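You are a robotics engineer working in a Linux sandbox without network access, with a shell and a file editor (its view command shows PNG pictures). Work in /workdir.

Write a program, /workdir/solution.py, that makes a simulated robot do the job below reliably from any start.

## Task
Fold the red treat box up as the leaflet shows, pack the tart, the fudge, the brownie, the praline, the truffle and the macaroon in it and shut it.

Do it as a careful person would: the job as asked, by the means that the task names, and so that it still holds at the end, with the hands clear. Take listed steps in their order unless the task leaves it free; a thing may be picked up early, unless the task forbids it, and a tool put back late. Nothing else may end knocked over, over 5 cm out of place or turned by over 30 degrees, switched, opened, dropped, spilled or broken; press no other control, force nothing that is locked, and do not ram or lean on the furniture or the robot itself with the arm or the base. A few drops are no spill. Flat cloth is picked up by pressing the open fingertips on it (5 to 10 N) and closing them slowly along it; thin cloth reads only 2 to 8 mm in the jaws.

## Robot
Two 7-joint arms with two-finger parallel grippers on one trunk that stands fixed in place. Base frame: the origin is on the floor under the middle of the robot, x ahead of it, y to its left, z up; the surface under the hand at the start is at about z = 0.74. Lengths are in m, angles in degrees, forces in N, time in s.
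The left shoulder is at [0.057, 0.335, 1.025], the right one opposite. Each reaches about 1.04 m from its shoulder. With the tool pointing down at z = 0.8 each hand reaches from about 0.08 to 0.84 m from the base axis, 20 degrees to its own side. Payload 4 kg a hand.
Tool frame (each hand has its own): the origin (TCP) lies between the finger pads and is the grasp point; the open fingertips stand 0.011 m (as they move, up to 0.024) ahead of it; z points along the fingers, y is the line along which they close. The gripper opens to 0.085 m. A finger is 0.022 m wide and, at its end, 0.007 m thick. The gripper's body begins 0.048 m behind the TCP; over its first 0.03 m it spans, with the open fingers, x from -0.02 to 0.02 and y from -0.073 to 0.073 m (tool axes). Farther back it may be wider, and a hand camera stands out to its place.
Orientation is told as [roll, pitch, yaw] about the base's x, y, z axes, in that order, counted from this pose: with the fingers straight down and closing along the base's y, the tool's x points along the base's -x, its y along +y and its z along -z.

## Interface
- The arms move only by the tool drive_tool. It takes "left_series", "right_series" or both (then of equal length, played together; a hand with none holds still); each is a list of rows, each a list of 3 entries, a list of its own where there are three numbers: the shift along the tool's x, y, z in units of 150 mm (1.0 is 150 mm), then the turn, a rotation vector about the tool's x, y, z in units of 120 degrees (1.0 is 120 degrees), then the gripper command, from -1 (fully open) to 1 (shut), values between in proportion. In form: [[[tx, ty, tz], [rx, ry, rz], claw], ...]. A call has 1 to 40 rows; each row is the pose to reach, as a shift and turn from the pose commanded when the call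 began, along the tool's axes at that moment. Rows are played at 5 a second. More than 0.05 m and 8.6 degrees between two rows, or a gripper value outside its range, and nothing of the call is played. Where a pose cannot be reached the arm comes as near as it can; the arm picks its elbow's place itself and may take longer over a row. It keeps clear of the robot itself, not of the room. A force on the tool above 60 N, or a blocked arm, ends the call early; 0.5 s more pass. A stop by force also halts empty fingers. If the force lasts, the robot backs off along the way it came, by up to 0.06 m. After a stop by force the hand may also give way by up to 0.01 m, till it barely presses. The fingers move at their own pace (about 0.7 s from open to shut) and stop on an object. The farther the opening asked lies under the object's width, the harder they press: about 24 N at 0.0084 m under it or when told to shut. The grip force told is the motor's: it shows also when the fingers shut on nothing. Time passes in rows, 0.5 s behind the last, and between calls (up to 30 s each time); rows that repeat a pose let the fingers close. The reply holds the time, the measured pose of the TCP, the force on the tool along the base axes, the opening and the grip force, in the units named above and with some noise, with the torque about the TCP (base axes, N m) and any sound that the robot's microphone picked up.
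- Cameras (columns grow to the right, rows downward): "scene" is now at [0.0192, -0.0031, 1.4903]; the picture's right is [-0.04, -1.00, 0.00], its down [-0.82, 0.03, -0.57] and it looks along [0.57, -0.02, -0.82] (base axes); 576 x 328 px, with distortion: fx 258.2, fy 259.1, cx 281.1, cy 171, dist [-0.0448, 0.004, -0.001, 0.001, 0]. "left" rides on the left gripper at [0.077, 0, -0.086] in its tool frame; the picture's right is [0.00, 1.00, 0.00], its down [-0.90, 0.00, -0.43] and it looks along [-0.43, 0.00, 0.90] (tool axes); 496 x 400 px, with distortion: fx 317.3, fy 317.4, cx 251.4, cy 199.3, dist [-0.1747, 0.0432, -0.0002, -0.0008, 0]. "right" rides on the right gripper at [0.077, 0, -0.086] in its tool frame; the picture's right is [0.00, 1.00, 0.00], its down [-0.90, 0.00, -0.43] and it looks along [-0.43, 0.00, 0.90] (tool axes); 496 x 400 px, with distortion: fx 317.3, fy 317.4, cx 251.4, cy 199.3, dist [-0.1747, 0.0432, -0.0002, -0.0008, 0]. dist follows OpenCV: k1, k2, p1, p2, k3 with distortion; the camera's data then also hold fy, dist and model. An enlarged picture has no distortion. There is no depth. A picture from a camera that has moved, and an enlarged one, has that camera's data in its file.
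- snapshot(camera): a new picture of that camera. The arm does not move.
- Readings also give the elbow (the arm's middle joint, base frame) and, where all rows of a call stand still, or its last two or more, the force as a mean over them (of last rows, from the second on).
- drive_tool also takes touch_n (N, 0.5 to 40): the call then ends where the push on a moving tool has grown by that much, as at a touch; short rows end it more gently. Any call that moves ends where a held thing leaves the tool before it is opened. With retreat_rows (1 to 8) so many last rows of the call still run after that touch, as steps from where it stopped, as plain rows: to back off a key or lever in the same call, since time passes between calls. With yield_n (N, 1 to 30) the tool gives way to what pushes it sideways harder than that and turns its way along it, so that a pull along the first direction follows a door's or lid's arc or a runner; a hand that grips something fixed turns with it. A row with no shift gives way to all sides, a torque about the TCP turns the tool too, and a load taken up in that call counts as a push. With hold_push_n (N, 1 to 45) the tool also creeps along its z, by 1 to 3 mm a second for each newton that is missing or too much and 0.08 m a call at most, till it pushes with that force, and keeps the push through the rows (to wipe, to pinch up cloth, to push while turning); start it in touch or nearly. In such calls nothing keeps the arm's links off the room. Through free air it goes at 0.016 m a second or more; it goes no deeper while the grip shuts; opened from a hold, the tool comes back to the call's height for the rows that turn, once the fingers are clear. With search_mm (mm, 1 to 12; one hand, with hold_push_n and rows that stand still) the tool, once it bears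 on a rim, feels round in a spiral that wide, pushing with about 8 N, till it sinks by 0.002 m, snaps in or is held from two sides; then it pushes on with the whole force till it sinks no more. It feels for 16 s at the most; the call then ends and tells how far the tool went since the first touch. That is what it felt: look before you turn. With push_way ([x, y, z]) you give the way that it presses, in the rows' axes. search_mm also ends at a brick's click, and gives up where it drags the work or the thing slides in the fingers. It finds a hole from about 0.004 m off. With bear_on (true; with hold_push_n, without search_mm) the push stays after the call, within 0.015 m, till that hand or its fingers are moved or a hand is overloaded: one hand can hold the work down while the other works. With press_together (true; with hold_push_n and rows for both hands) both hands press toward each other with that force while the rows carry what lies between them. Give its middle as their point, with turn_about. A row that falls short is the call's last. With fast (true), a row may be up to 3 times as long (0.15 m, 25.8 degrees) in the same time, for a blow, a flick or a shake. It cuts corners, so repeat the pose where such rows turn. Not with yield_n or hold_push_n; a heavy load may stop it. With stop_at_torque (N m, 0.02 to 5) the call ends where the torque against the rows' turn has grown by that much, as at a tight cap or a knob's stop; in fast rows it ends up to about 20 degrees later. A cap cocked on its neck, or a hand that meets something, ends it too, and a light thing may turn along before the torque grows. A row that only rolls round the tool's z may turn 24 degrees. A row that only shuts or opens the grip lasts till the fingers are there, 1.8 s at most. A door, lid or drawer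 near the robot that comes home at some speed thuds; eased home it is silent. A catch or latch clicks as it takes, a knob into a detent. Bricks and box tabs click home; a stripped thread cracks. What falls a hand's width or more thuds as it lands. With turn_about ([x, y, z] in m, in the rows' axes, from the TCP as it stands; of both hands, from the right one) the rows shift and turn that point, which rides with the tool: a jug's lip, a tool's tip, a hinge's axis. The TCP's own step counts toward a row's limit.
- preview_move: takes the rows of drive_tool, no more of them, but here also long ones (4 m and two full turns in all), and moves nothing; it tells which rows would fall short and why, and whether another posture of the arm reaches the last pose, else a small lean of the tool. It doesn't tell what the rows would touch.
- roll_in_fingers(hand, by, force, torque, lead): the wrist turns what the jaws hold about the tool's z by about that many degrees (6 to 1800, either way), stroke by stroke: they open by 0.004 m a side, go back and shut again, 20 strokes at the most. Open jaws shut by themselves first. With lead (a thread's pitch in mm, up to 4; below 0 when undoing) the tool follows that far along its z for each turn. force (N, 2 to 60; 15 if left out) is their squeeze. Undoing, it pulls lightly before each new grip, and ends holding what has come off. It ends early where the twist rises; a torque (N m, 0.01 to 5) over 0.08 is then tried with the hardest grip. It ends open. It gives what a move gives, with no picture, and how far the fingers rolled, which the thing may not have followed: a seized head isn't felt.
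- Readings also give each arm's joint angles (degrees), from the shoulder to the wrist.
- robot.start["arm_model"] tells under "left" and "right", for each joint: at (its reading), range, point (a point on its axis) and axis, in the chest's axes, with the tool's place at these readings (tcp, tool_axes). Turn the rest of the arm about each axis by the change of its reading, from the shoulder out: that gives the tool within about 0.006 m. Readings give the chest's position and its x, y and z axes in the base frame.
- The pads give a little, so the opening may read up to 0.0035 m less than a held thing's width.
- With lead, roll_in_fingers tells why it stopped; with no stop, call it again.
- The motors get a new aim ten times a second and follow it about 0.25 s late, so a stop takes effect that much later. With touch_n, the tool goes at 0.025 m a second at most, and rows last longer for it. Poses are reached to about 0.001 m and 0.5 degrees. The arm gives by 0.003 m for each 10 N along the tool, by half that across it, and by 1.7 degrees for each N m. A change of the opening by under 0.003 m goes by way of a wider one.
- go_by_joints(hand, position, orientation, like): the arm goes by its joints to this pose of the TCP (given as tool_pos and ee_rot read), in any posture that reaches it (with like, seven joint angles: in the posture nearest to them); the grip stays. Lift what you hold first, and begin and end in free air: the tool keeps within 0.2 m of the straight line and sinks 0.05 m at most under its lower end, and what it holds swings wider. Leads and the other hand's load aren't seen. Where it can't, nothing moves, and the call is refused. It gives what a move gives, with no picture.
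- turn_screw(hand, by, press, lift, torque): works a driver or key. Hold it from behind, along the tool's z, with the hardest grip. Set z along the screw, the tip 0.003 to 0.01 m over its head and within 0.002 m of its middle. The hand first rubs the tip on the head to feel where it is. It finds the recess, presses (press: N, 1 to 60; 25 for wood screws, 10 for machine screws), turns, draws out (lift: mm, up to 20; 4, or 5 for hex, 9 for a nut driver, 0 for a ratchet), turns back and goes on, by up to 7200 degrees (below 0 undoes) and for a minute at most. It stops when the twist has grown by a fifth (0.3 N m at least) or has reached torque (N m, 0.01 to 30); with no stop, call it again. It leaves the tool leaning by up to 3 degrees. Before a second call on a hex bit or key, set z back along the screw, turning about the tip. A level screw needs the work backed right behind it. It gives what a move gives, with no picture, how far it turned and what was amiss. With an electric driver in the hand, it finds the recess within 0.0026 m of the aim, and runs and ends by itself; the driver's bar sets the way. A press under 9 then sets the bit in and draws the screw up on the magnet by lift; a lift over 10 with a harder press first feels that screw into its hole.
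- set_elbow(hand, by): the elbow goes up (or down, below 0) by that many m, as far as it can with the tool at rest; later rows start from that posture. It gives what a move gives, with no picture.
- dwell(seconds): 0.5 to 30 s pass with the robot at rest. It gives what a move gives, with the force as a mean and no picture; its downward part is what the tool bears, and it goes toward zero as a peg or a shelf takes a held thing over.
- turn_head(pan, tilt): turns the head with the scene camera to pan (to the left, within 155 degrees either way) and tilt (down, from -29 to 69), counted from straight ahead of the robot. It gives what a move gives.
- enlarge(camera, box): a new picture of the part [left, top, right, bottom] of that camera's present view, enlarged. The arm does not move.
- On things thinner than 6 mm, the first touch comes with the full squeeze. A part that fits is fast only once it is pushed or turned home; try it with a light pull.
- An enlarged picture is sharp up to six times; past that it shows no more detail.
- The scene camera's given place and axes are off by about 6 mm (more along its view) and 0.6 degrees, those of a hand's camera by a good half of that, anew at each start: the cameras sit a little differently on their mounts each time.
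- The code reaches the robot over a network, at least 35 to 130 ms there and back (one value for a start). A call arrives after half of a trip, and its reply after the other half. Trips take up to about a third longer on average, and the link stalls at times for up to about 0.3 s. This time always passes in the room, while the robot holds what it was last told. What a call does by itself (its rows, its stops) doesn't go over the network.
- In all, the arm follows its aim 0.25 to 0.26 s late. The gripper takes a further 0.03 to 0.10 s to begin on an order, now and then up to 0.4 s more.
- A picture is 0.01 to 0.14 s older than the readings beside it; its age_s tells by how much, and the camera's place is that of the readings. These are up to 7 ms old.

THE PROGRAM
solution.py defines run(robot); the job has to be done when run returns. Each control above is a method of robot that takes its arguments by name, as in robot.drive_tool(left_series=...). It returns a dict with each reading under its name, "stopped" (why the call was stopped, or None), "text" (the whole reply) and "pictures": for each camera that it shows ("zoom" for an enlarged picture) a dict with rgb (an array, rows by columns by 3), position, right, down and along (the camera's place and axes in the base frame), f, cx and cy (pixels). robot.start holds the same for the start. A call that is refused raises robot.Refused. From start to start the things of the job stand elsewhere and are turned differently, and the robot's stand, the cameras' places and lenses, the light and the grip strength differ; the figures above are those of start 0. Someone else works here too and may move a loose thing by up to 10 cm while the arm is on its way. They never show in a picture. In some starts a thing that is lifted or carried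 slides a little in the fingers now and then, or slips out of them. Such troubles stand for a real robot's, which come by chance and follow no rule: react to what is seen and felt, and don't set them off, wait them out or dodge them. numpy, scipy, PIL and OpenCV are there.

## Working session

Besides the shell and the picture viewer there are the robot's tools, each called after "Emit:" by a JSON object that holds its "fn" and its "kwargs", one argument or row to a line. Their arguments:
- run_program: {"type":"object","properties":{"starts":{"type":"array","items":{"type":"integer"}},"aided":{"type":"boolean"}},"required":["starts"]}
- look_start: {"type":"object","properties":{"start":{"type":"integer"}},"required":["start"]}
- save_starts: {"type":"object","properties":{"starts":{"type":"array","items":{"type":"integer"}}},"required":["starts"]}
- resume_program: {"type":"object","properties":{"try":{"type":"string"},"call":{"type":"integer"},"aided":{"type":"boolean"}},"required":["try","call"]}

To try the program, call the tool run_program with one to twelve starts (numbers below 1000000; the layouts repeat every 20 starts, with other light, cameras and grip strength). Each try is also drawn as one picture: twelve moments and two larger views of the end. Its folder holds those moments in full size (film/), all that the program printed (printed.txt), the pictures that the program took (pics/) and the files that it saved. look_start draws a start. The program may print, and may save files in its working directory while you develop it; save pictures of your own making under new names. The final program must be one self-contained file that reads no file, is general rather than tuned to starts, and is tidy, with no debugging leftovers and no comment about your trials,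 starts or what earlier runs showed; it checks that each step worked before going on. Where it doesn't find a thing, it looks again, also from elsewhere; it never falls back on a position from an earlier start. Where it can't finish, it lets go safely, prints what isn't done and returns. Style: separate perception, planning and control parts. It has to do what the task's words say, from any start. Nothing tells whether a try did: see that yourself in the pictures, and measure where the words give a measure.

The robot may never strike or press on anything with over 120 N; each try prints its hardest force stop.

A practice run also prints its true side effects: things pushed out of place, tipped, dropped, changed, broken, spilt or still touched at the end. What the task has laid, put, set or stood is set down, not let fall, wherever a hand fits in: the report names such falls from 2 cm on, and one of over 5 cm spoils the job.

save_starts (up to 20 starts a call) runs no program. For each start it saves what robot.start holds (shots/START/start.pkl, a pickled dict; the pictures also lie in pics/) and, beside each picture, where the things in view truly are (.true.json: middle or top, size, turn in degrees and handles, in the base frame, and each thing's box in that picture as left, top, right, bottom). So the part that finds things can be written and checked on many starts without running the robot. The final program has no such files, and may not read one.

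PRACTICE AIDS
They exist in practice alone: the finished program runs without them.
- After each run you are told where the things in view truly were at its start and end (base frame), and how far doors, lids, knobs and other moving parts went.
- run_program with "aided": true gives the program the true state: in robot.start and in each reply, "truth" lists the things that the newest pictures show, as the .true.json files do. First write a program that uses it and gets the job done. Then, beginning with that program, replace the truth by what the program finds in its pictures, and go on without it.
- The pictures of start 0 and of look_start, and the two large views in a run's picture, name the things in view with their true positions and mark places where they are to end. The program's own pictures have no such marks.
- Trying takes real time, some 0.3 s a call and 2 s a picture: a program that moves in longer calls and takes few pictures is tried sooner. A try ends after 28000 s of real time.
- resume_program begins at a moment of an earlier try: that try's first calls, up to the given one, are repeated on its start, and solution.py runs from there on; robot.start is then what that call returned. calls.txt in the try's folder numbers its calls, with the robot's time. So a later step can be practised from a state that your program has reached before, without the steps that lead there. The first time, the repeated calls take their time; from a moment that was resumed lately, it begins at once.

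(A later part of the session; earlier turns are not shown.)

```bash
cd /workdir; sed -n '/STEP fold_front/,/STEP fold_wings/p' runs/062_start60/log.txt | cut -c1-230
```

```text
STEP fold_front #117 t171 at 525,-196,740 -0.9 J 35,42,-23,88,11,44,-58 -27,51,-35,102,11,33,-6
  press #118 t173 L(-125,72,89)F(1,-0,0) R(3,-57,3)F(-3,-6,34) | fbe=83 ffe=81 fs=89 nbe=81 nfe=84 ns=90 box(-0,-1,-0)
  press #119 t174 L(-125,72,89)F(0,-1,-0) R(3,-57,3)F(1,-6,31) | fbe=83 ffe=81 fs=89 nbe=81 nfe=84 ns=90 box(-0,-1,-0)
  bear #120 t175 L(-125,72,89)F(-0,-0,0) R(3,-57,3)F(0,-5,32) | fbe=83 ffe=81 fs=89 nbe=81 nfe=84 ns=90 box(-0,0,-0)
  pry #121 t178 L(0,226,37)F(1,0,-0) R(3,-57,3)F(1,-5,32) | fbe=83 fs=89 nbe=81 ns=90 box(-0,0,-0)
  pry #122 t180 L(2,227,5)F(0,0,0) R(3,-57,3)F(1,-6,31) | fbe=83 fs=89 nbe=81 ns=90 box(-0,0,-0)
  touch #123 t181 L(-1,227,-0)F(1,-0,2) R(3,-57,3)F(1,-6,33) | fbe=83 fs=89 nbe=81 ns=90 box(-0,0,-0) stopped in row 1 (left hand): the force on the tool changed by as much as was asked; the commanded pose now lies on the row's li
  pry #124 t183 L(-0,222,-0)F(-4,14,8) R(3,-57,3)F(-0,-7,30) | fbe=83 fs=89 nbe=81 ns=90 box(-0,0,-0)
  pry #125 t185 L(1,198,46)F(-1,6,4) R(3,-57,3)F(1,-6,31) | fbe=83 fs=89 iw=40 nbe=81 ns=90 wt=19 box(-0,0,-0)
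  pry #126 t186 L(-1,224,39)F(-0,0,-0) R(3,-57,3)F(0,-5,31) | fbe=83 fs=89 iw=16 nbe=81 ns=90 wt=5 box(-0,0,-0)
SV14 #128 moved(1,-0,-0.3) err(-2,1,0.2) fbe=83 ffe=82? fs=89 fw=-1 iw=18/16 nbe=80 nfe=85? ns=91 wt=2/5 ag 0.83/304 pics 2 cpu 0.7
  raise_front #129 t192 L(-1,125,77)F(1,2,2) R(2,-57,3)F(0,-5,33) | fbe=83 ffe=86 fw=67 iw=28 nbe=81 nfe=87 wt=12 box(-2,1,0)
  raise_front #130 t194 L(2,84,69)F(-0,2,4)w42.4g0 R(3,-57,2)F(1,-4,32) | fbe=83 ffe=91 fw=90 iw=41 nbe=81 nfe=90 wt=25 box(-2,1,0)
  roll_inner_wall #131 t195 L(1,84,56)F(1,-1,4)w37.1g2 R(3,-57,2)F(1,-5,32) | fbe=83 ffe=89 fw=86 iw=61 nbe=81 nfe=89 wt=33 box(-2,1,0)
  roll_inner_wall #132 t196 L(1,86,53)F(0,1,2)w31.4g3 R(3,-57,2)F(1,-5,31) | fbe=83 ffe=89 fw=87 iw=73 nbe=81 nfe=89 wt=28 box(-2,1,0) stopped in row 2 (left hand): the held thing left the tool; the commanded pose is now the measu
  roll_inner_wall #133 t197 L(1,86,52)F(1,-0,5)w30.5g2 R(3,-57,2)F(1,-6,32) | fbe=83 ffe=89 fw=87 iw=75 nbe=81 nfe=89 wt=29 box(-2,1,0)
  roll_inner_wall #134 t198 L(1,88,45)F(2,-1,6)w27.0g2 R(3,-57,2)F(1,-5,32) | fbe=83 ffe=89 fw=88 iw=93 nbe=81 nfe=89 wt=31 box(-2,1,0)
  roll_inner_wall #135 t199 L(-0,88,41)F(2,-2,6)w23.8g2 R(3,-57,2)F(1,-3,32) | fbe=83 ffe=89 fw=88 iw=106 nbe=81 nfe=89 wt=30 box(-2,1,0)
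  roll_inner_wall #136 t200 L(-2,87,29)F(0,-2,4)w23.3g1 R(3,-57,2)F(1,-6,31) | fbe=83 ffe=90 fw=90 iw=122 nbe=81 nfe=90 wt=29 box(-2,1,0)
  roll_inner_wall #137 t202 L(1,84,14)F(2,-3,0)w34.8g1 R(3,-56,2)F(1,-6,31) | fbe=83 ffe=90 fw=90 iw=125 nbe=81 nfe=90 wt=26 box(-2,1,0)
  roll_inner_wall #138 t203 L(-0,85,12)F(2,-4,-0)w27.9g6 R(2,-56,2)F(1,-6,32) | fbe=83 ffe=90 fw=90 iw=127 nbe=81 nfe=90 wt=28 box(-2,1,0)
  roll_inner_wall #139 t204 L(-1,93,6)F(1,0,-4)w14.4g19 R(2,-55,3)F(-1,-4,34) | fbe=83 ffe=90 fw=91 iw=125 nbe=81 nfe=90 wt=48 box(-3,2,0)
  roll_inner_wall #140 t205 L(-1,95,11)F(-0,-3,-5)w9.7g22 R(2,-55,4)F(-1,-4,33) | bw=2 fbe=83 ffe=90 fw=90 iw=122 nbe=81 nfe=90 wt=58 box(-3,2,0)
  press_tabs_home #141 t208 L(2,94,23)F(2,2,-5)w10.7g5 R(2,-55,3)F(1,-3,32) | fbe=83 ffe=90 fw=90 iw=120 nbe=81 nfe=90 wt=57 box(-3,2,0)
  press_tabs_home #142 t210 L(-1,95,12)F(1,-1,26)w9.7g5 R(2,-55,3)F(2,-3,30) | fbe=83 ffe=90 fw=90 iw=117 nbe=81 nfe=90 wt=61 box(-3,2,0)
  press_tabs_home #143 t212 L(-1,95,10)F(1,-3,38)w10.4g6 R(2,-55,3)F(1,-3,31) | fbe=83 ffe=90 fw=90 iw=109 nbe=81 nfe=90 wt=70 box(-3,2,0)
  press_tabs_home #144 t214 L(-1,95,10)F(-1,-1,46)w10.4g6 R(2,-55,3)F(1,-3,30) | fbe=83 ffe=90 fw=90 iw=109 nbe=81 nfe=90 wt=70 box(-3,2,0)
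  press_tabs_home #145 t216 L(-1,95,10)F(-0,-0,44)w10.4g6 R(2,-55,3)F(1,-2,30) | fbe=83 ffe=90 fw=90 iw=109 nbe=81 nfe=90 wt=70 box(-3,2,0)
  press_tabs_home #146 t218 L(-1,95,9)F(-1,-0,46)w10.4g5 R(2,-55,3)F(2,-2,29) | fbe=83 ffe=90 fw=90 iw=109 nbe=81 nfe=90 wt=70 box(-3,2,0)
  press_tabs_home #147 t220 L(-1,95,9)F(-1,-1,46)w10.4g5 R(2,-55,3)F(0,-3,30) | fbe=83 ffe=90 fw=90 iw=109 nbe=81 nfe=90 wt=70 box(-3,2,0)
  press #148 t222 L(-1,95,10)F(-7,2,8)w9.9g3 R(1,-55,3)F(-0,-3,30) | fbe=83 ffe=90 fw=90 iw=110 nbe=81 nfe=90 wt=70 box(-3,3,0)
  press #149 t223 L(-1,95,11)F(3,-0,3)w9.9g3 R(2,-55,3)F(0,-4,32) | fbe=83 ffe=90 fw=90 iw=110 nbe=81 nfe=90 wt=70 box(-3,3,0)
  press #150 t224 L(-1,95,11)F(-2,3,2)w9.9g3 R(2,-55,3)F(-0,-2,32) | fbe=83 ffe=90 fw=90 iw=110 nbe=81 nfe=90 wt=70 box(-3,3,0)
  press #151 t226 L(-0,95,12)F(2,-1,-2)w9.9g3 R(2,-55,3)F(-0,-3,32) | fbe=83 ffe=90 fw=90 iw=114 nbe=81 nfe=90 wt=66 box(-3,3,0)
FAIL try Failure("the inner wall's tabs do not click home") press_tabs_home:1604 <- fold_front:1632 J 80,57,34,97,31,14,-92 -26,51,-34,102,11,32,-6
  withdraw #152 t227 L(-1,95,14)F(-2,-1,2)w30.4g1 R(2,-55,3)F(-0,-3,31) | fbe=83 ffe=90 fw=89 iw=109 nbe=81 nfe=90 wt=58 box(-3,3,0)
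  withdraw #153 t229 L(-24,95,88)F(-0,-1,0)w29.9g0 R(1,-55,3)F(1,-2,32) | fbe=83 fs=88 fw=52 iw=72 nbe=81 nfe=86 wt=40 box(-3,3,0)
  withdraw #154 t232 L(-139,481,274)F(-0,0,0) R(1,-55,3)F(0,-2,31) | fbe=83 ffe=86 fs=88 iw=72 nbe=81 nfe=86 ns=88 box(-3,3,0)
  press #155 t234 L(-137,480,273)F(-0,-1,0) R(3,-54,6)F(0,-1,0) | fbe=83 ffe=86 fs=88 iw=72 nbe=81 nfe=86 ns=88 box(-3,3,0)
  withdraw #156 t235 L(-138,480,273)F(-0,-0,0) R(3,-70,90)F(-0,-0,0) | fbe=83 ffe=86 fs=88 iw=72 nbe=81 ns=88 box(-3,3,0)
  withdraw #157 t237 L(-137,480,273)F(-1,-1,1) R(4,-69,89)F(0,1,0) | fbe=83 ffe=86 fs=88 iw=72 nbe=81 ns=88 box(-3,3,0)
  withdraw #158 t240 L(-137,480,273)F(-0,0,-0) R(-157,-359,267)F(0,-0,-0) | fbe=83 nbe=81 wt=40 box(-3,3,0)
  travel #159 t243 L(81,161,277)F(0,-0,-0)w85.1g0 R(-157,-359,267)F(-0,-0,0) | ffe=86 fs=88 fw=52 iw=72 nfe=86 wt=40 box(-3,3,0)
SV15 #162 moved(-1,2,0.3) err(-2,1,-0.1) fbe=83? ffe=82/86 fs=89 fw=53 iw=72 nbe=81? nfe=85 ns=89? wt=42/40 ag 0.84/444 pics 2 cpu 1.0
  hold #163 t248 L(83,159,278)F(-1,-0,-0)w85.1g0 R(-3,-55,91)F(-0,0,0) | fbe=83 ffe=86 fs=88 iw=72 nbe=81 nfe=86 ns=88 box(-2,1,-0)
SV16 #165 moved(-1,-0,0.2) err(-1,1,-0.3) fbe=84 ffe=82/86 fs=89 fw=53? iw=64/72 nbe=81 nfe=85 ns=89 wt=47? ag 0.85/414 pics 2 cpu 0.5
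  hold #166 t250 L(84,159,278)F(0,0,-0)w85.1g0 R(-0,-55,8)F(0,0,-0) | fbe=83 ffe=86 fs=88 iw=72 nbe=81 nfe=86 ns=88 box(-1,1,-0)
SV17 #167 moved(1,0,-0.2) err(-2,1,-0.1) fbe=84 ffe=82/86 fs=88 fw=54? iw=65/72 nbe=80 nfe=85 ns=89 wt=49? ag 0.87/234 pics 1 cpu 0.3
  press #168 t252 L(82,159,278)F(0,1,0)w85.1g0 R(-3,-55,3)F(0,1,26) | fbe=83 ffe=86 fs=88 iw=72 nbe=81 nfe=86 ns=88 box(-2,1,-0)
  press #169 t253 L(82,159,278)F(-0,0,-0)w85.1g0 R(-3,-55,3)F(1,0,33) | fbe=83 ffe=86 fs=88 iw=72 nbe=81 nfe=86 ns=88 box(-2,1,-0)
  bear #170 t254 L(82,159,278)F(-0,0,-0)w85.1g0 R(-3,-54,3)F(0,-1,34) | fbe=83 ffe=86 fs=88 iw=72 nbe=81 nfe=86 ns=88 box(-2,1,-0)
  raise_front_again #171 t256 L(1,124,40)F(-1,0,0)w60.2g0 R(-3,-54,3)F(0,-0,34) | fbe=83 ffe=86 fw=51 iw=77 nbe=81 nfe=86 wt=42 box(-2,1,-0)
  raise_front_again #172 t258 L(-2,78,63)F(1,2,1)w60.8g1 R(-3,-55,3)F(0,-1,34) | fbe=83 ffe=89 fw=83 iw=72 nbe=81 nfe=89 wt=40 box(-2,1,-0)
  roll_inner_wall #173 t259 L(-1,85,56)F(-2,2,-1)w36.7g1 R(-3,-55,3)F(0,-0,33) | fbe=83 ffe=89 fw=85 iw=72 nbe=81 nfe=89 wt=40 box(-2,1,-0)
  roll_inner_wall #174 t260 L(1,87,50)F(1,1,-0)w30.2g1 R(-3,-55,3)F(0,0,34) | fbe=83 ffe=89 fw=85 iw=72 nbe=81 nfe=89 wt=40 box(-2,1,-0)
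  roll_inner_wall #175 t261 L(1,87,46)F(0,2,3)w26.8g1 R(-3,-55,3)F(1,-2,34) | fbe=83 ffe=89 fw=87 iw=78 nbe=81 nfe=89 wt=44 box(-2,1,-0)
  roll_inner_wall #176 t262 L(-1,89,41)F(0,-2,-0)w25.4g3 R(-3,-54,3)F(1,-1,34) | fbe=83 ffe=89 fw=86 iw=87 nbe=81 nfe=89 wt=48 box(-2,1,-0) stopped in row 2 (left hand): the held thing left the tool; the commanded pose is now the 
  roll_inner_wall #177 t263 L(-1,89,40)F(-3,1,2)w24.4g2 R(-3,-55,3)F(0,-0,33) | fbe=83 ffe=89 fw=86 iw=90 nbe=81 nfe=89 wt=48 box(-2,1,-0)
  roll_inner_wall #178 t264 L(2,88,36)F(1,-0,-0)w23.7g1 R(-3,-54,3)F(1,-0,33) | fbe=83 ffe=89 fw=87 iw=95 nbe=81 nfe=89 wt=51 box(-2,1,-0) stopped in row 2 (left hand): the held thing left the tool; the commanded pose is now the m
  roll_inner_wall #179 t265 L(2,88,36)F(1,1,3)w23.7g1 R(-3,-55,3)F(-0,-1,33) | fbe=83 ffe=89 fw=87 iw=95 nbe=81 nfe=89 wt=51 box(-2,1,-0)
  roll_inner_wall #180 t267 L(-3,82,13)F(-1,2,-0)w34.8g2 R(-3,-54,3)F(1,-0,34) | fbe=83 ffe=89 fw=88 iw=100 nbe=81 nfe=89 wt=50 box(-2,1,-0)
  roll_inner_wall #181 t268 L(-1,88,11)F(0,-1,1)w25.7g0 R(-3,-55,3)F(1,-1,34) | fbe=83 ffe=90 fw=89 iw=109 nbe=81 nfe=90 wt=54 box(-2,1,-0) stopped in row 2 (left hand): the held thing left the tool; the commanded pose is now the 
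  roll_inner_wall #182 t269 L(-1,86,10)F(0,-0,1)w26.3g2 R(-3,-55,3)F(0,-0,33) | fbe=83 ffe=90 fw=89 iw=107 nbe=81 nfe=90 wt=54 box(-2,1,-0)
  roll_inner_wall #183 t271 L(-1,94,7)F(-1,4,0)w9.3g22 R(-3,-55,3)F(0,-2,33) | fbe=83 ffe=90 fw=90 iw=120 nbe=81 nfe=90 wt=59 box(-2,1,-0)
  press_tabs_home #184 t274 L(1,93,23)F(0,6,-5)w10.0g5 R(-3,-55,3)F(1,-1,32) | fbe=83 ffe=90 fw=90 iw=119 nbe=81 nfe=90 wt=59 box(-2,1,-0)
  press_tabs_home #185 t275 L(0,93,12)F(0,-1,-1)w9.2g4 R(-3,-55,3)F(1,-1,31) | fbe=83 ffe=90 fw=90 iw=115 nbe=81 nfe=90 wt=65 box(-2,1,-0) stopped in row 6 (left hand): the held thing left the tool; the commanded pose is now the m
  press_tabs_home #186 t277 L(-0,93,10)F(-2,-1,40)w9.5g5 R(-3,-55,3)F(2,0,31) | fbe=83 ffe=90 fw=90 iw=98 nbe=81 nfe=90 wt=81 box(-2,1,-0) heard: click, click
  press #187 t278 L(-0,93,10)F(-2,-1,4)w9.5g4 R(-3,-55,3)F(1,-1,33) | fbe=83 ffe=90 fw=90 iw=99 nbe=81 nfe=90 wt=82 box(-2,1,-0)
  press #188 t280 L(-0,93,10)F(-0,-1,2)w9.5g4 R(-3,-55,3)F(1,-1,32) | fbe=83 ffe=90 fw=90 iw=99 nbe=81 nfe=90 wt=82 box(-2,1,-0)
  slide_tray #189 t281 L(-0,94,10)F(-4,1,1)w9.4g23 R(-3,-55,3)F(1,-0,32) | fbe=83 ffe=90 fw=90 iw=99 nbe=81 nfe=90 wt=82 box(-2,1,-0)
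  press #190 t282 L(2,93,10)F(1,2,1)w9.4g23 R(-1,-55,4)F(-0,-1,1) | fbe=83 ffe=90 fw=90 iw=99 nbe=81 nfe=90 wt=82 box(0,-0,-0)
  let_go #191 t284 L(1,92,10)F(1,-0,2)w9.4g23 R(-0,-53,88)F(0,-1,1) | fbe=83 ffe=90 fw=90 iw=99 nbe=81 nfe=90 ns=89 wt=82 box(0,-1,-0)
SV18 #192 moved(1,-2,-0.1) err(-1,0,0.1) fbe=83 ffe=90 fs=88? fw=90 iw=98 nbe=80 nfe=90 ns=89 wt=82 ag 0.91/135 pics 1 cpu 0.2
  slide_tray #193 t286 L(1,188,10)F(1,-2,4)w9.4g23 R(-1,-52,88)F(1,-1,-0) | fbe=83 ffe=90 fw=90 iw=99 nbe=81 nfe=90 wt=82 box(-0,94,0)
  slide_tray #194 t287 L(1,95,13)F(1,-1,0)w30.2g0 R(-1,-147,88)F(0,1,1) | fbe=83 ffe=90 fw=90 iw=99 nbe=81 nfe=90 wt=80 box(1,1,0)
  slide_tray #195 t290 L(-1,92,142)F(0,-0,-0)w30.2g0 R(-102,-337,100)F(-0,-1,-0) | ffe=90 fw=90 iw=99 nfe=90 ns=89 wt=80 box(1,1,0)
  slide_tray #196 t293 L(-0,30,142)F(0,-1,0)w30.2g0 R(-102,-337,100)F(0,2,0) | ffe=90 fw=90 iw=99 nfe=90 ns=89 wt=80 box(1,1,0)
STEP fold_wings #196 t293 at 528,-101,740 -1.1 J 38,38,-3,80,0,47,-39 -16,24,1,115,-1,41,16
```

```bash
cd /workdir; for r in 058 059 061 062; do for d in runs/${r}_start*; do echo -n "$(basename $d): "; sed -n '/STEP fold_front/,/STEP fold_wings/p' $d/log.txt | grep -c "press_tabs_home #"; done | tr '\n' ' '; echo; done
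```

```text
058_start21: 1 058_start23: 2 058_start24: 10 058_start25: 3 058_start26: 1 058_start30: 1 
059_start40: 3 059_start41: 1 059_start42: 4 059_start43: 2 059_start44: 2 059_start45: 4 059_start46: 3 059_start47: 1 059_start48: 1 059_start49: 4 059_start50: 2 059_start51: 2 
061_start35: 0 061_start36: 3 061_start44: 3 061_start45: 2 061_start52: 1 061_start53: 1 061_start54: 1 061_start55: 3 061_start56: 2 061_start57: 4 061_start58: 1 061_start59: 2 
062_start35: 2 062_start54: 1 062_start55: 1 062_start59: 1 062_start60: 10 062_start61: 1 062_start62: 2 062_start63: 3 062_start64: 5 062_start65: 3 062_start7: 1 062_start8: 4 
```

```bash
cd /workdir; cat src/a_geometry.py src/b_model.py
```

```text
"""Fold a roll-end treat box, pack six treats in it and shut it.

Parts: geometry and the model of the box; perception; planning; control; the job's steps.
Box axes: origin under the middle of the floor, y towards the front wall, z up.
"""
from contextlib import suppress

import cv2
import numpy as np
from scipy.optimize import least_squares
from scipy.spatial.transform import Rotation

# ======================================================================================
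# Geometry
# ======================================================================================

UP = np.array([0.0, 0.0, 1.0])
TOOL_DOWN = np.diag([-1.0, 1.0, -1.0])
SHOULDER = {"left": np.array([0.057, 0.335, 1.025]), "right": np.array([0.057, -0.335, 1.025])}
ROUGH_TABLE_HEIGHT = 0.74
MAX_OPENING = 0.085
HALF_FINGER = 0.011
WRIST_TO_TCP = 0.3095
WRIST_RANGE = (0.255, 0.705)  # from the shoulder
GIVE = 0.0006  # m that an arm gives for each N
SPRAWL = 0.4  # share of that by which a hand that presses down strays away from its shoulder


class Failure(Exception):
    """A step did not work."""


class Blocked(Failure):
    """An arm could not follow its aim."""


def vec(*v):
    return np.array(v, float)


def norm(v):
    return float(np.linalg.norm(v))


def unit(v):
    return np.asarray(v, float) / norm(v)


def cosd(a):
    return np.cos(np.radians(a))


def sind(a):
    return np.sin(np.radians(a))


def wrap(degrees, period=360):
    return (degrees + period / 2) % period - period / 2


def turn(axis, degrees):
    return cv2.Rodrigues(unit(axis) * np.radians(degrees))[0]


def tip_reach(opening):
    """How far the fingertips stand ahead of the TCP."""
    return float(np.interp(opening, [0, 0.02, 0.04, 0.06, 0.075, 0.085],
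                           [0.024, 0.0236, 0.0222, 0.0188, 0.0148, 0.011]))


class Pose:
    """A hand's pose, told by the point midway between its fingertips."""

    def __init__(self, tip, axes, opening=0.0):
        self.tip, self.axes, self.opening = np.asarray(tip, float), axes, opening

    @property
    def tcp(self):
        return self.tip - self.axes[:, 2] * tip_reach(self.opening)

    @property
    def wrist(self):
        return self.tcp - self.axes[:, 2] * WRIST_TO_TCP

    def behind(self, distance, x=0.0, y=0.0):
        """A point of the hand, so far up from its fingertips."""
        return self.tip + self.axes @ vec(x, y, -distance)

    def moved(self, shift):
        return Pose(self.tip + shift, self.axes, self.opening)

    def at_height(self, z):
        return self.moved(UP * (z - self.tip[2]))

    def opened(self, opening):
        return Pose(self.tip, self.axes, opening)


class Frame:
    """A place and heading on the table."""

    def __init__(self, origin, yaw):
        self.origin, self.yaw, self.axes = np.asarray(origin, float), float(yaw), turn(UP, yaw)

    def point(self, p):
        return self.origin + self.way(p)

    def way(self, d):
        return np.asarray(d, float) @ self.axes.T

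    def local(self, p):
        return (np.asarray(p, float) - self.origin) @ self.axes

    def tool(self, yaw, lean=(0, 0)):
        """Tool axes: fingers down, turned by yaw, the wrist leaning so many degrees towards x and y."""
        tilt = cv2.Rodrigues(np.radians([-lean[1], lean[0], 0.0]))[0]
        return self.axes @ tilt @ turn(UP, yaw) @ TOOL_DOWN

    def pose(self, p, yaw=180, lean=(0, 0), opening=0.0):
        return Pose(self.point(p), self.tool(yaw, lean), opening)

    def towards(self, other, share):
        return Frame(self.origin + (other.origin - self.origin) * share,
                     self.yaw + wrap(other.yaw - self.yaw) * share)

# --------------------------------------------------------------------------------------
# The box: stiff panels, told by their corners on the flat blank, that turn about folds
# --------------------------------------------------------------------------------------

CARD = 0.003
HALF_WIDTH, HALF_DEPTH = 0.0915, 0.0965
WALL = 0.0553
EAR_FOLD = 0.0932
LID_FOLD, FLAP_FOLD, WING_FOLD = -0.1518, -0.335, 0.087
SIDES = {-1: "near", 1: "far"}
ENDS = {-1: "back", 1: "front"}


class Panel:
    """A convex piece of card whose first two corners span the fold that joins it to its parent."""

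    def __init__(self, parent, corners):
        self.parent = parent
        self.corners = np.array([[x, y, CARD / 2] for x, y in corners])
        self.runs = np.roll(self.corners, -1, axis=0) - self.corners
        outward = np.array([unit(np.cross(run, UP)) for run in self.runs])
        outward *= np.sign(outward[0] @ (self.corners[0] - self.corners.mean(axis=0)))
        self.out = -outward[0]
        self.length = float(np.max((self.corners - self.corners[0]) @ self.out))
        self.normals = np.vstack([outward, UP, -UP])
        self.offsets = np.append(np.sum(outward * self.corners, axis=1), [CARD, 0.0])
        self.is_cut = np.append(np.arange(len(corners)) > 0, [False, False])
        rim = [(corner + run * t + UP * face, unit(run))
               for corner, run in zip(self.corners, self.runs) if norm(run) > 0.012
               for t in np.linspace(0, 1, int(norm(run) / 0.007) + 2)[1:-1] for face in (-CARD / 2, CARD / 2)]
        self.rim, self.rim_way = map(np.array, zip(*rim))


def symmetric(half):
    """Corners of a panel that lies across the blank's long axis, from those on one side."""
    return [(-half[0][0], half[0][1])] + half + [(-x, y) for x, y in half[:0:-1]]


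def cut_blank():
    top = HALF_DEPTH + WALL
    panels = {
        "floor": Panel(None, symmetric([(HALF_WIDTH, -HALF_DEPTH), (HALF_WIDTH, HALF_DEPTH)])),
        "front wall": Panel("floor", symmetric([(HALF_WIDTH, HALF_DEPTH), (HALF_WIDTH, top)])),
        "wall top": Panel("front wall", symmetric([(0.088, top), (0.088, 0.1583)])),
        "inner wall": Panel("wall top", symmetric([(0.088, 0.1583), (0.086, 0.2097)])),
        "back wall": Panel("floor", symmetric([(HALF_WIDTH, -HALF_DEPTH), (HALF_WIDTH, LID_FOLD)])),
        "lid": Panel("back wall", symmetric([(WING_FOLD, LID_FOLD), (WING_FOLD, FLAP_FOLD)])),
        "flap": Panel("lid", symmetric([(0.082, FLAP_FOLD), (0.070, -0.3815)]))}
    side = [(HALF_WIDTH, -EAR_FOLD), (HALF_WIDTH, EAR_FOLD), (0.146, EAR_FOLD), (0.146, -EAR_FOLD)]
    ear = [(0.094, EAR_FOLD), (0.144, EAR_FOLD), (0.144, 0.134), (0.134, 0.1525), (0.094, 0.1525)]
    tab = [(0.033, 0.2097), (0.067, 0.2097), (0.067, 0.2127), (0.033, 0.2127)]
    wing = [(WING_FOLD, -0.328), (WING_FOLD, -0.156), (0.102, -0.164), (0.121, -0.182), (0.1335, -0.209), (0.1335, -0.31)]
    for sx, name in SIDES.items():
        panels[name + " side"] = Panel("floor", [(sx * x, y) for x, y in side])
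        panels[name + " tab"] = Panel("inner wall", [(sx * x, y) for x, y in tab])
        panels[name + " wing"] = Panel("lid", [(sx * x, y) for x, y in wing])
        for sy, end in ENDS.items():
            panels["%s %s ear" % (name, end)] = Panel(name + " side", [(sx * x, sy * y) for x, y in ear])
    for panel in panels.values():
        if panel.parent and panel.length > CARD * 2:
            parent = panels[panel.parent]
            parent.is_cut &= parent.normals @ panel.out < 0.99
    return panels


PANELS = cut_blank()


def with_offspring(names, apart=()):
    """The named panels and all that they carry, but for those that are set apart and their offspring."""
    family = list(names)
    for name, panel in PANELS.items():
        if panel.parent in family and name not in (*family, *apart):
            family.append(name)
    return family


class Box:
    """Where the box is and how far each panel is folded."""

    def __init__(self, frame, angles=None):
        self.frame, self.angles = frame, angles or dict.fromkeys(PANELS, 0.0)
        self.places = {"floor": (frame.axes, frame.origin)}
        for name, panel in PANELS.items():
            if panel.parent:
                axes, origin = self.places[panel.parent]
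                fold, pivot = turn(vec(panel.out[1], -panel.out[0], 0), self.angles[name]), panel.corners[0]
                self.places[name] = (axes @ fold, origin + axes @ (pivot - fold @ pivot))

    def folded(self, angles):
        return Box(self.frame, {**self.angles, **angles})

    def point(self, name, p):
        """Where points of a panel, told as on the flat blank, are now."""
        axes, origin = self.places[name]
        return origin + np.asarray(p, float) @ axes.T

    def cast(self, eye, rays):
        """For rays from one point: the panel that each meets first ("" for none), and whether on a red face."""
        depth, met, red = np.full(len(rays), np.inf), np.full(len(rays), "", object), np.zeros(len(rays), bool)
        for name, panel in PANELS.items():
            axes, origin = self.places[name]
            normals = panel.normals @ axes.T
            slope = rays @ normals.T + 1e-12
            at = (panel.offsets - normals @ (eye - origin)) / slope
            enters = np.where(slope < 0, at, -np.inf)
            entry = enters.max(axis=1)
            hit = (entry > 0) & (entry < depth) & (entry < np.where(slope > 0, at, np.inf).min(axis=1))
            depth[hit], met[hit], red[hit] = entry[hit], name, ~panel.is_cut[enters[hit].argmax(axis=1)]
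        return met, red

    def encloses(self, point):
        return np.abs(self.frame.local(point)[:2]).max() < HALF_WIDTH


# --------------------------------------------------------------------------------------
# The treats
# --------------------------------------------------------------------------------------


class Treat:
    """A kind of treat, lying one way up.

    size: length, width, height; slot: its place in the box; profile, of a round one: shares of its height, each with
    the share of its width there; grip: the opening that holds it gently; tint: its colour beside the table's.
    """

    def __init__(self, size, slot, profile=None, grip=None, tint=None):
        self.size, self.slot, self.profile, self.grip, self.tint = vec(*size), vec(*slot[:2], CARD), profile, grip, tint
        self.width, self.height = size[1:]
        self.is_round, self.is_upright = profile is not None, tint is not None
        around = np.arange(0, 360, 22.5) if self.is_round else np.arange(45, 360, 90)
        ring = np.stack([cosd(around), sind(around), 0 * around], axis=1)
        self.outline = (ring if self.is_round else np.sign(ring)) * self.size / 2
        self.shape = np.vstack([self.outline * wide + UP * self.height * high for high, wide in profile or ((0, 1), (1, 1))])

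    def tumbled(self):
        """The treat as a fall may leave it, upside down or on edge; neither its colour nor its grip is known then."""
        if self.is_round:
            return [Treat(self.size, self.slot, [(1 - high, wide) for high, wide in self.profile])]
        return [Treat(self.size, self.slot), Treat(self.size[[0, 2, 1]], self.slot)]

    def grips(self, span):
        """The openings to try, one after another, on the treat where it is so wide."""
        if self.is_upright and span < self.width + 0.004:
            return self.grip - np.arange(3) * 0.0015
        return np.arange(span + 0.008, self.size.min() - 0.007, -0.002)


class Piece(Frame):
    """A treat where it lies: the origin is under its middle, x runs along its length; top is where its top points."""

    def __init__(self, treat, origin, yaw):
        super().__init__(origin, yaw)
        self.treat, self.corners, self.top = treat, self.point(treat.shape), UP

    def carried(self, before, after):
        """The piece once what it lies on has gone from one frame to another."""
        return Piece(self.treat, after.point(before.local(self.origin)), self.yaw + after.yaw - before.yaw)

    def distance(self, points):
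        x, y, z = np.moveaxis(np.abs(self.local(points)), -1, 0)
        half = self.treat.size / 2
        level = np.hypot(x, y) - half[0] if self.treat.is_round else np.maximum(x - half[0], y - half[1])
        return np.maximum(level, z - self.treat.height)


TREATS = {
    "tart": Treat((0.048, 0.047, 0.018), (-0.053, 0.024), ((0, 0.75), (0.9, 1)), 0.0425, (-0.55, 0.5, 0.25)),
    "fudge": Treat((0.048, 0.034, 0.018), (-0.053, -0.035), None, 0.0305, (0.33, 0.17, 0.1)),
    "brownie": Treat((0.042, 0.042, 0.018), (0.0, 0.027), None, 0.038, (-0.7, 0.32, -0.01)),
    "praline": Treat((0.048, 0.047, 0.017), (0.053, 0.024), ((0, 0.85), (0.5, 1), (0.85, 0.85)), 0.0435, (-0.05, 0.385, 0.255)),
    "truffle": Treat((0.033, 0.032, 0.026), (0.053, -0.035), ((0, 0.7), (0.55, 1), (0.8, 0.75), (1, 0.2)), 0.029, (-0.75, 0.38, 0.03)),
    "macaroon": Treat((0.041, 0.040, 0.025), (0.0, -0.034), ((0, 0.8), (0.25, 1), (0.7, 1), (1, 0.55)), 0.037, (0.2, 0.26, 0.15))}
ROLLER = "truffle"  # nearly a ball: a flat base, a case of red paper and a dome
ROLLER_RINGS = [  # radius, height over its middle, the surface's slope, and whether it is red
    (0.003, -0.013, 180, False), (0.0068, -0.013, 180, False), (0.0105, -0.013, 180, False),
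    (0.0132, -0.0107, 106, True), (0.0145, -0.006, 106, True), (0.0158, -0.001, 106, True),
    (0.0152, 0.004, 65, False), (0.012, 0.0085, 45, False), (0.007, 0.0118, 25, False)]
```

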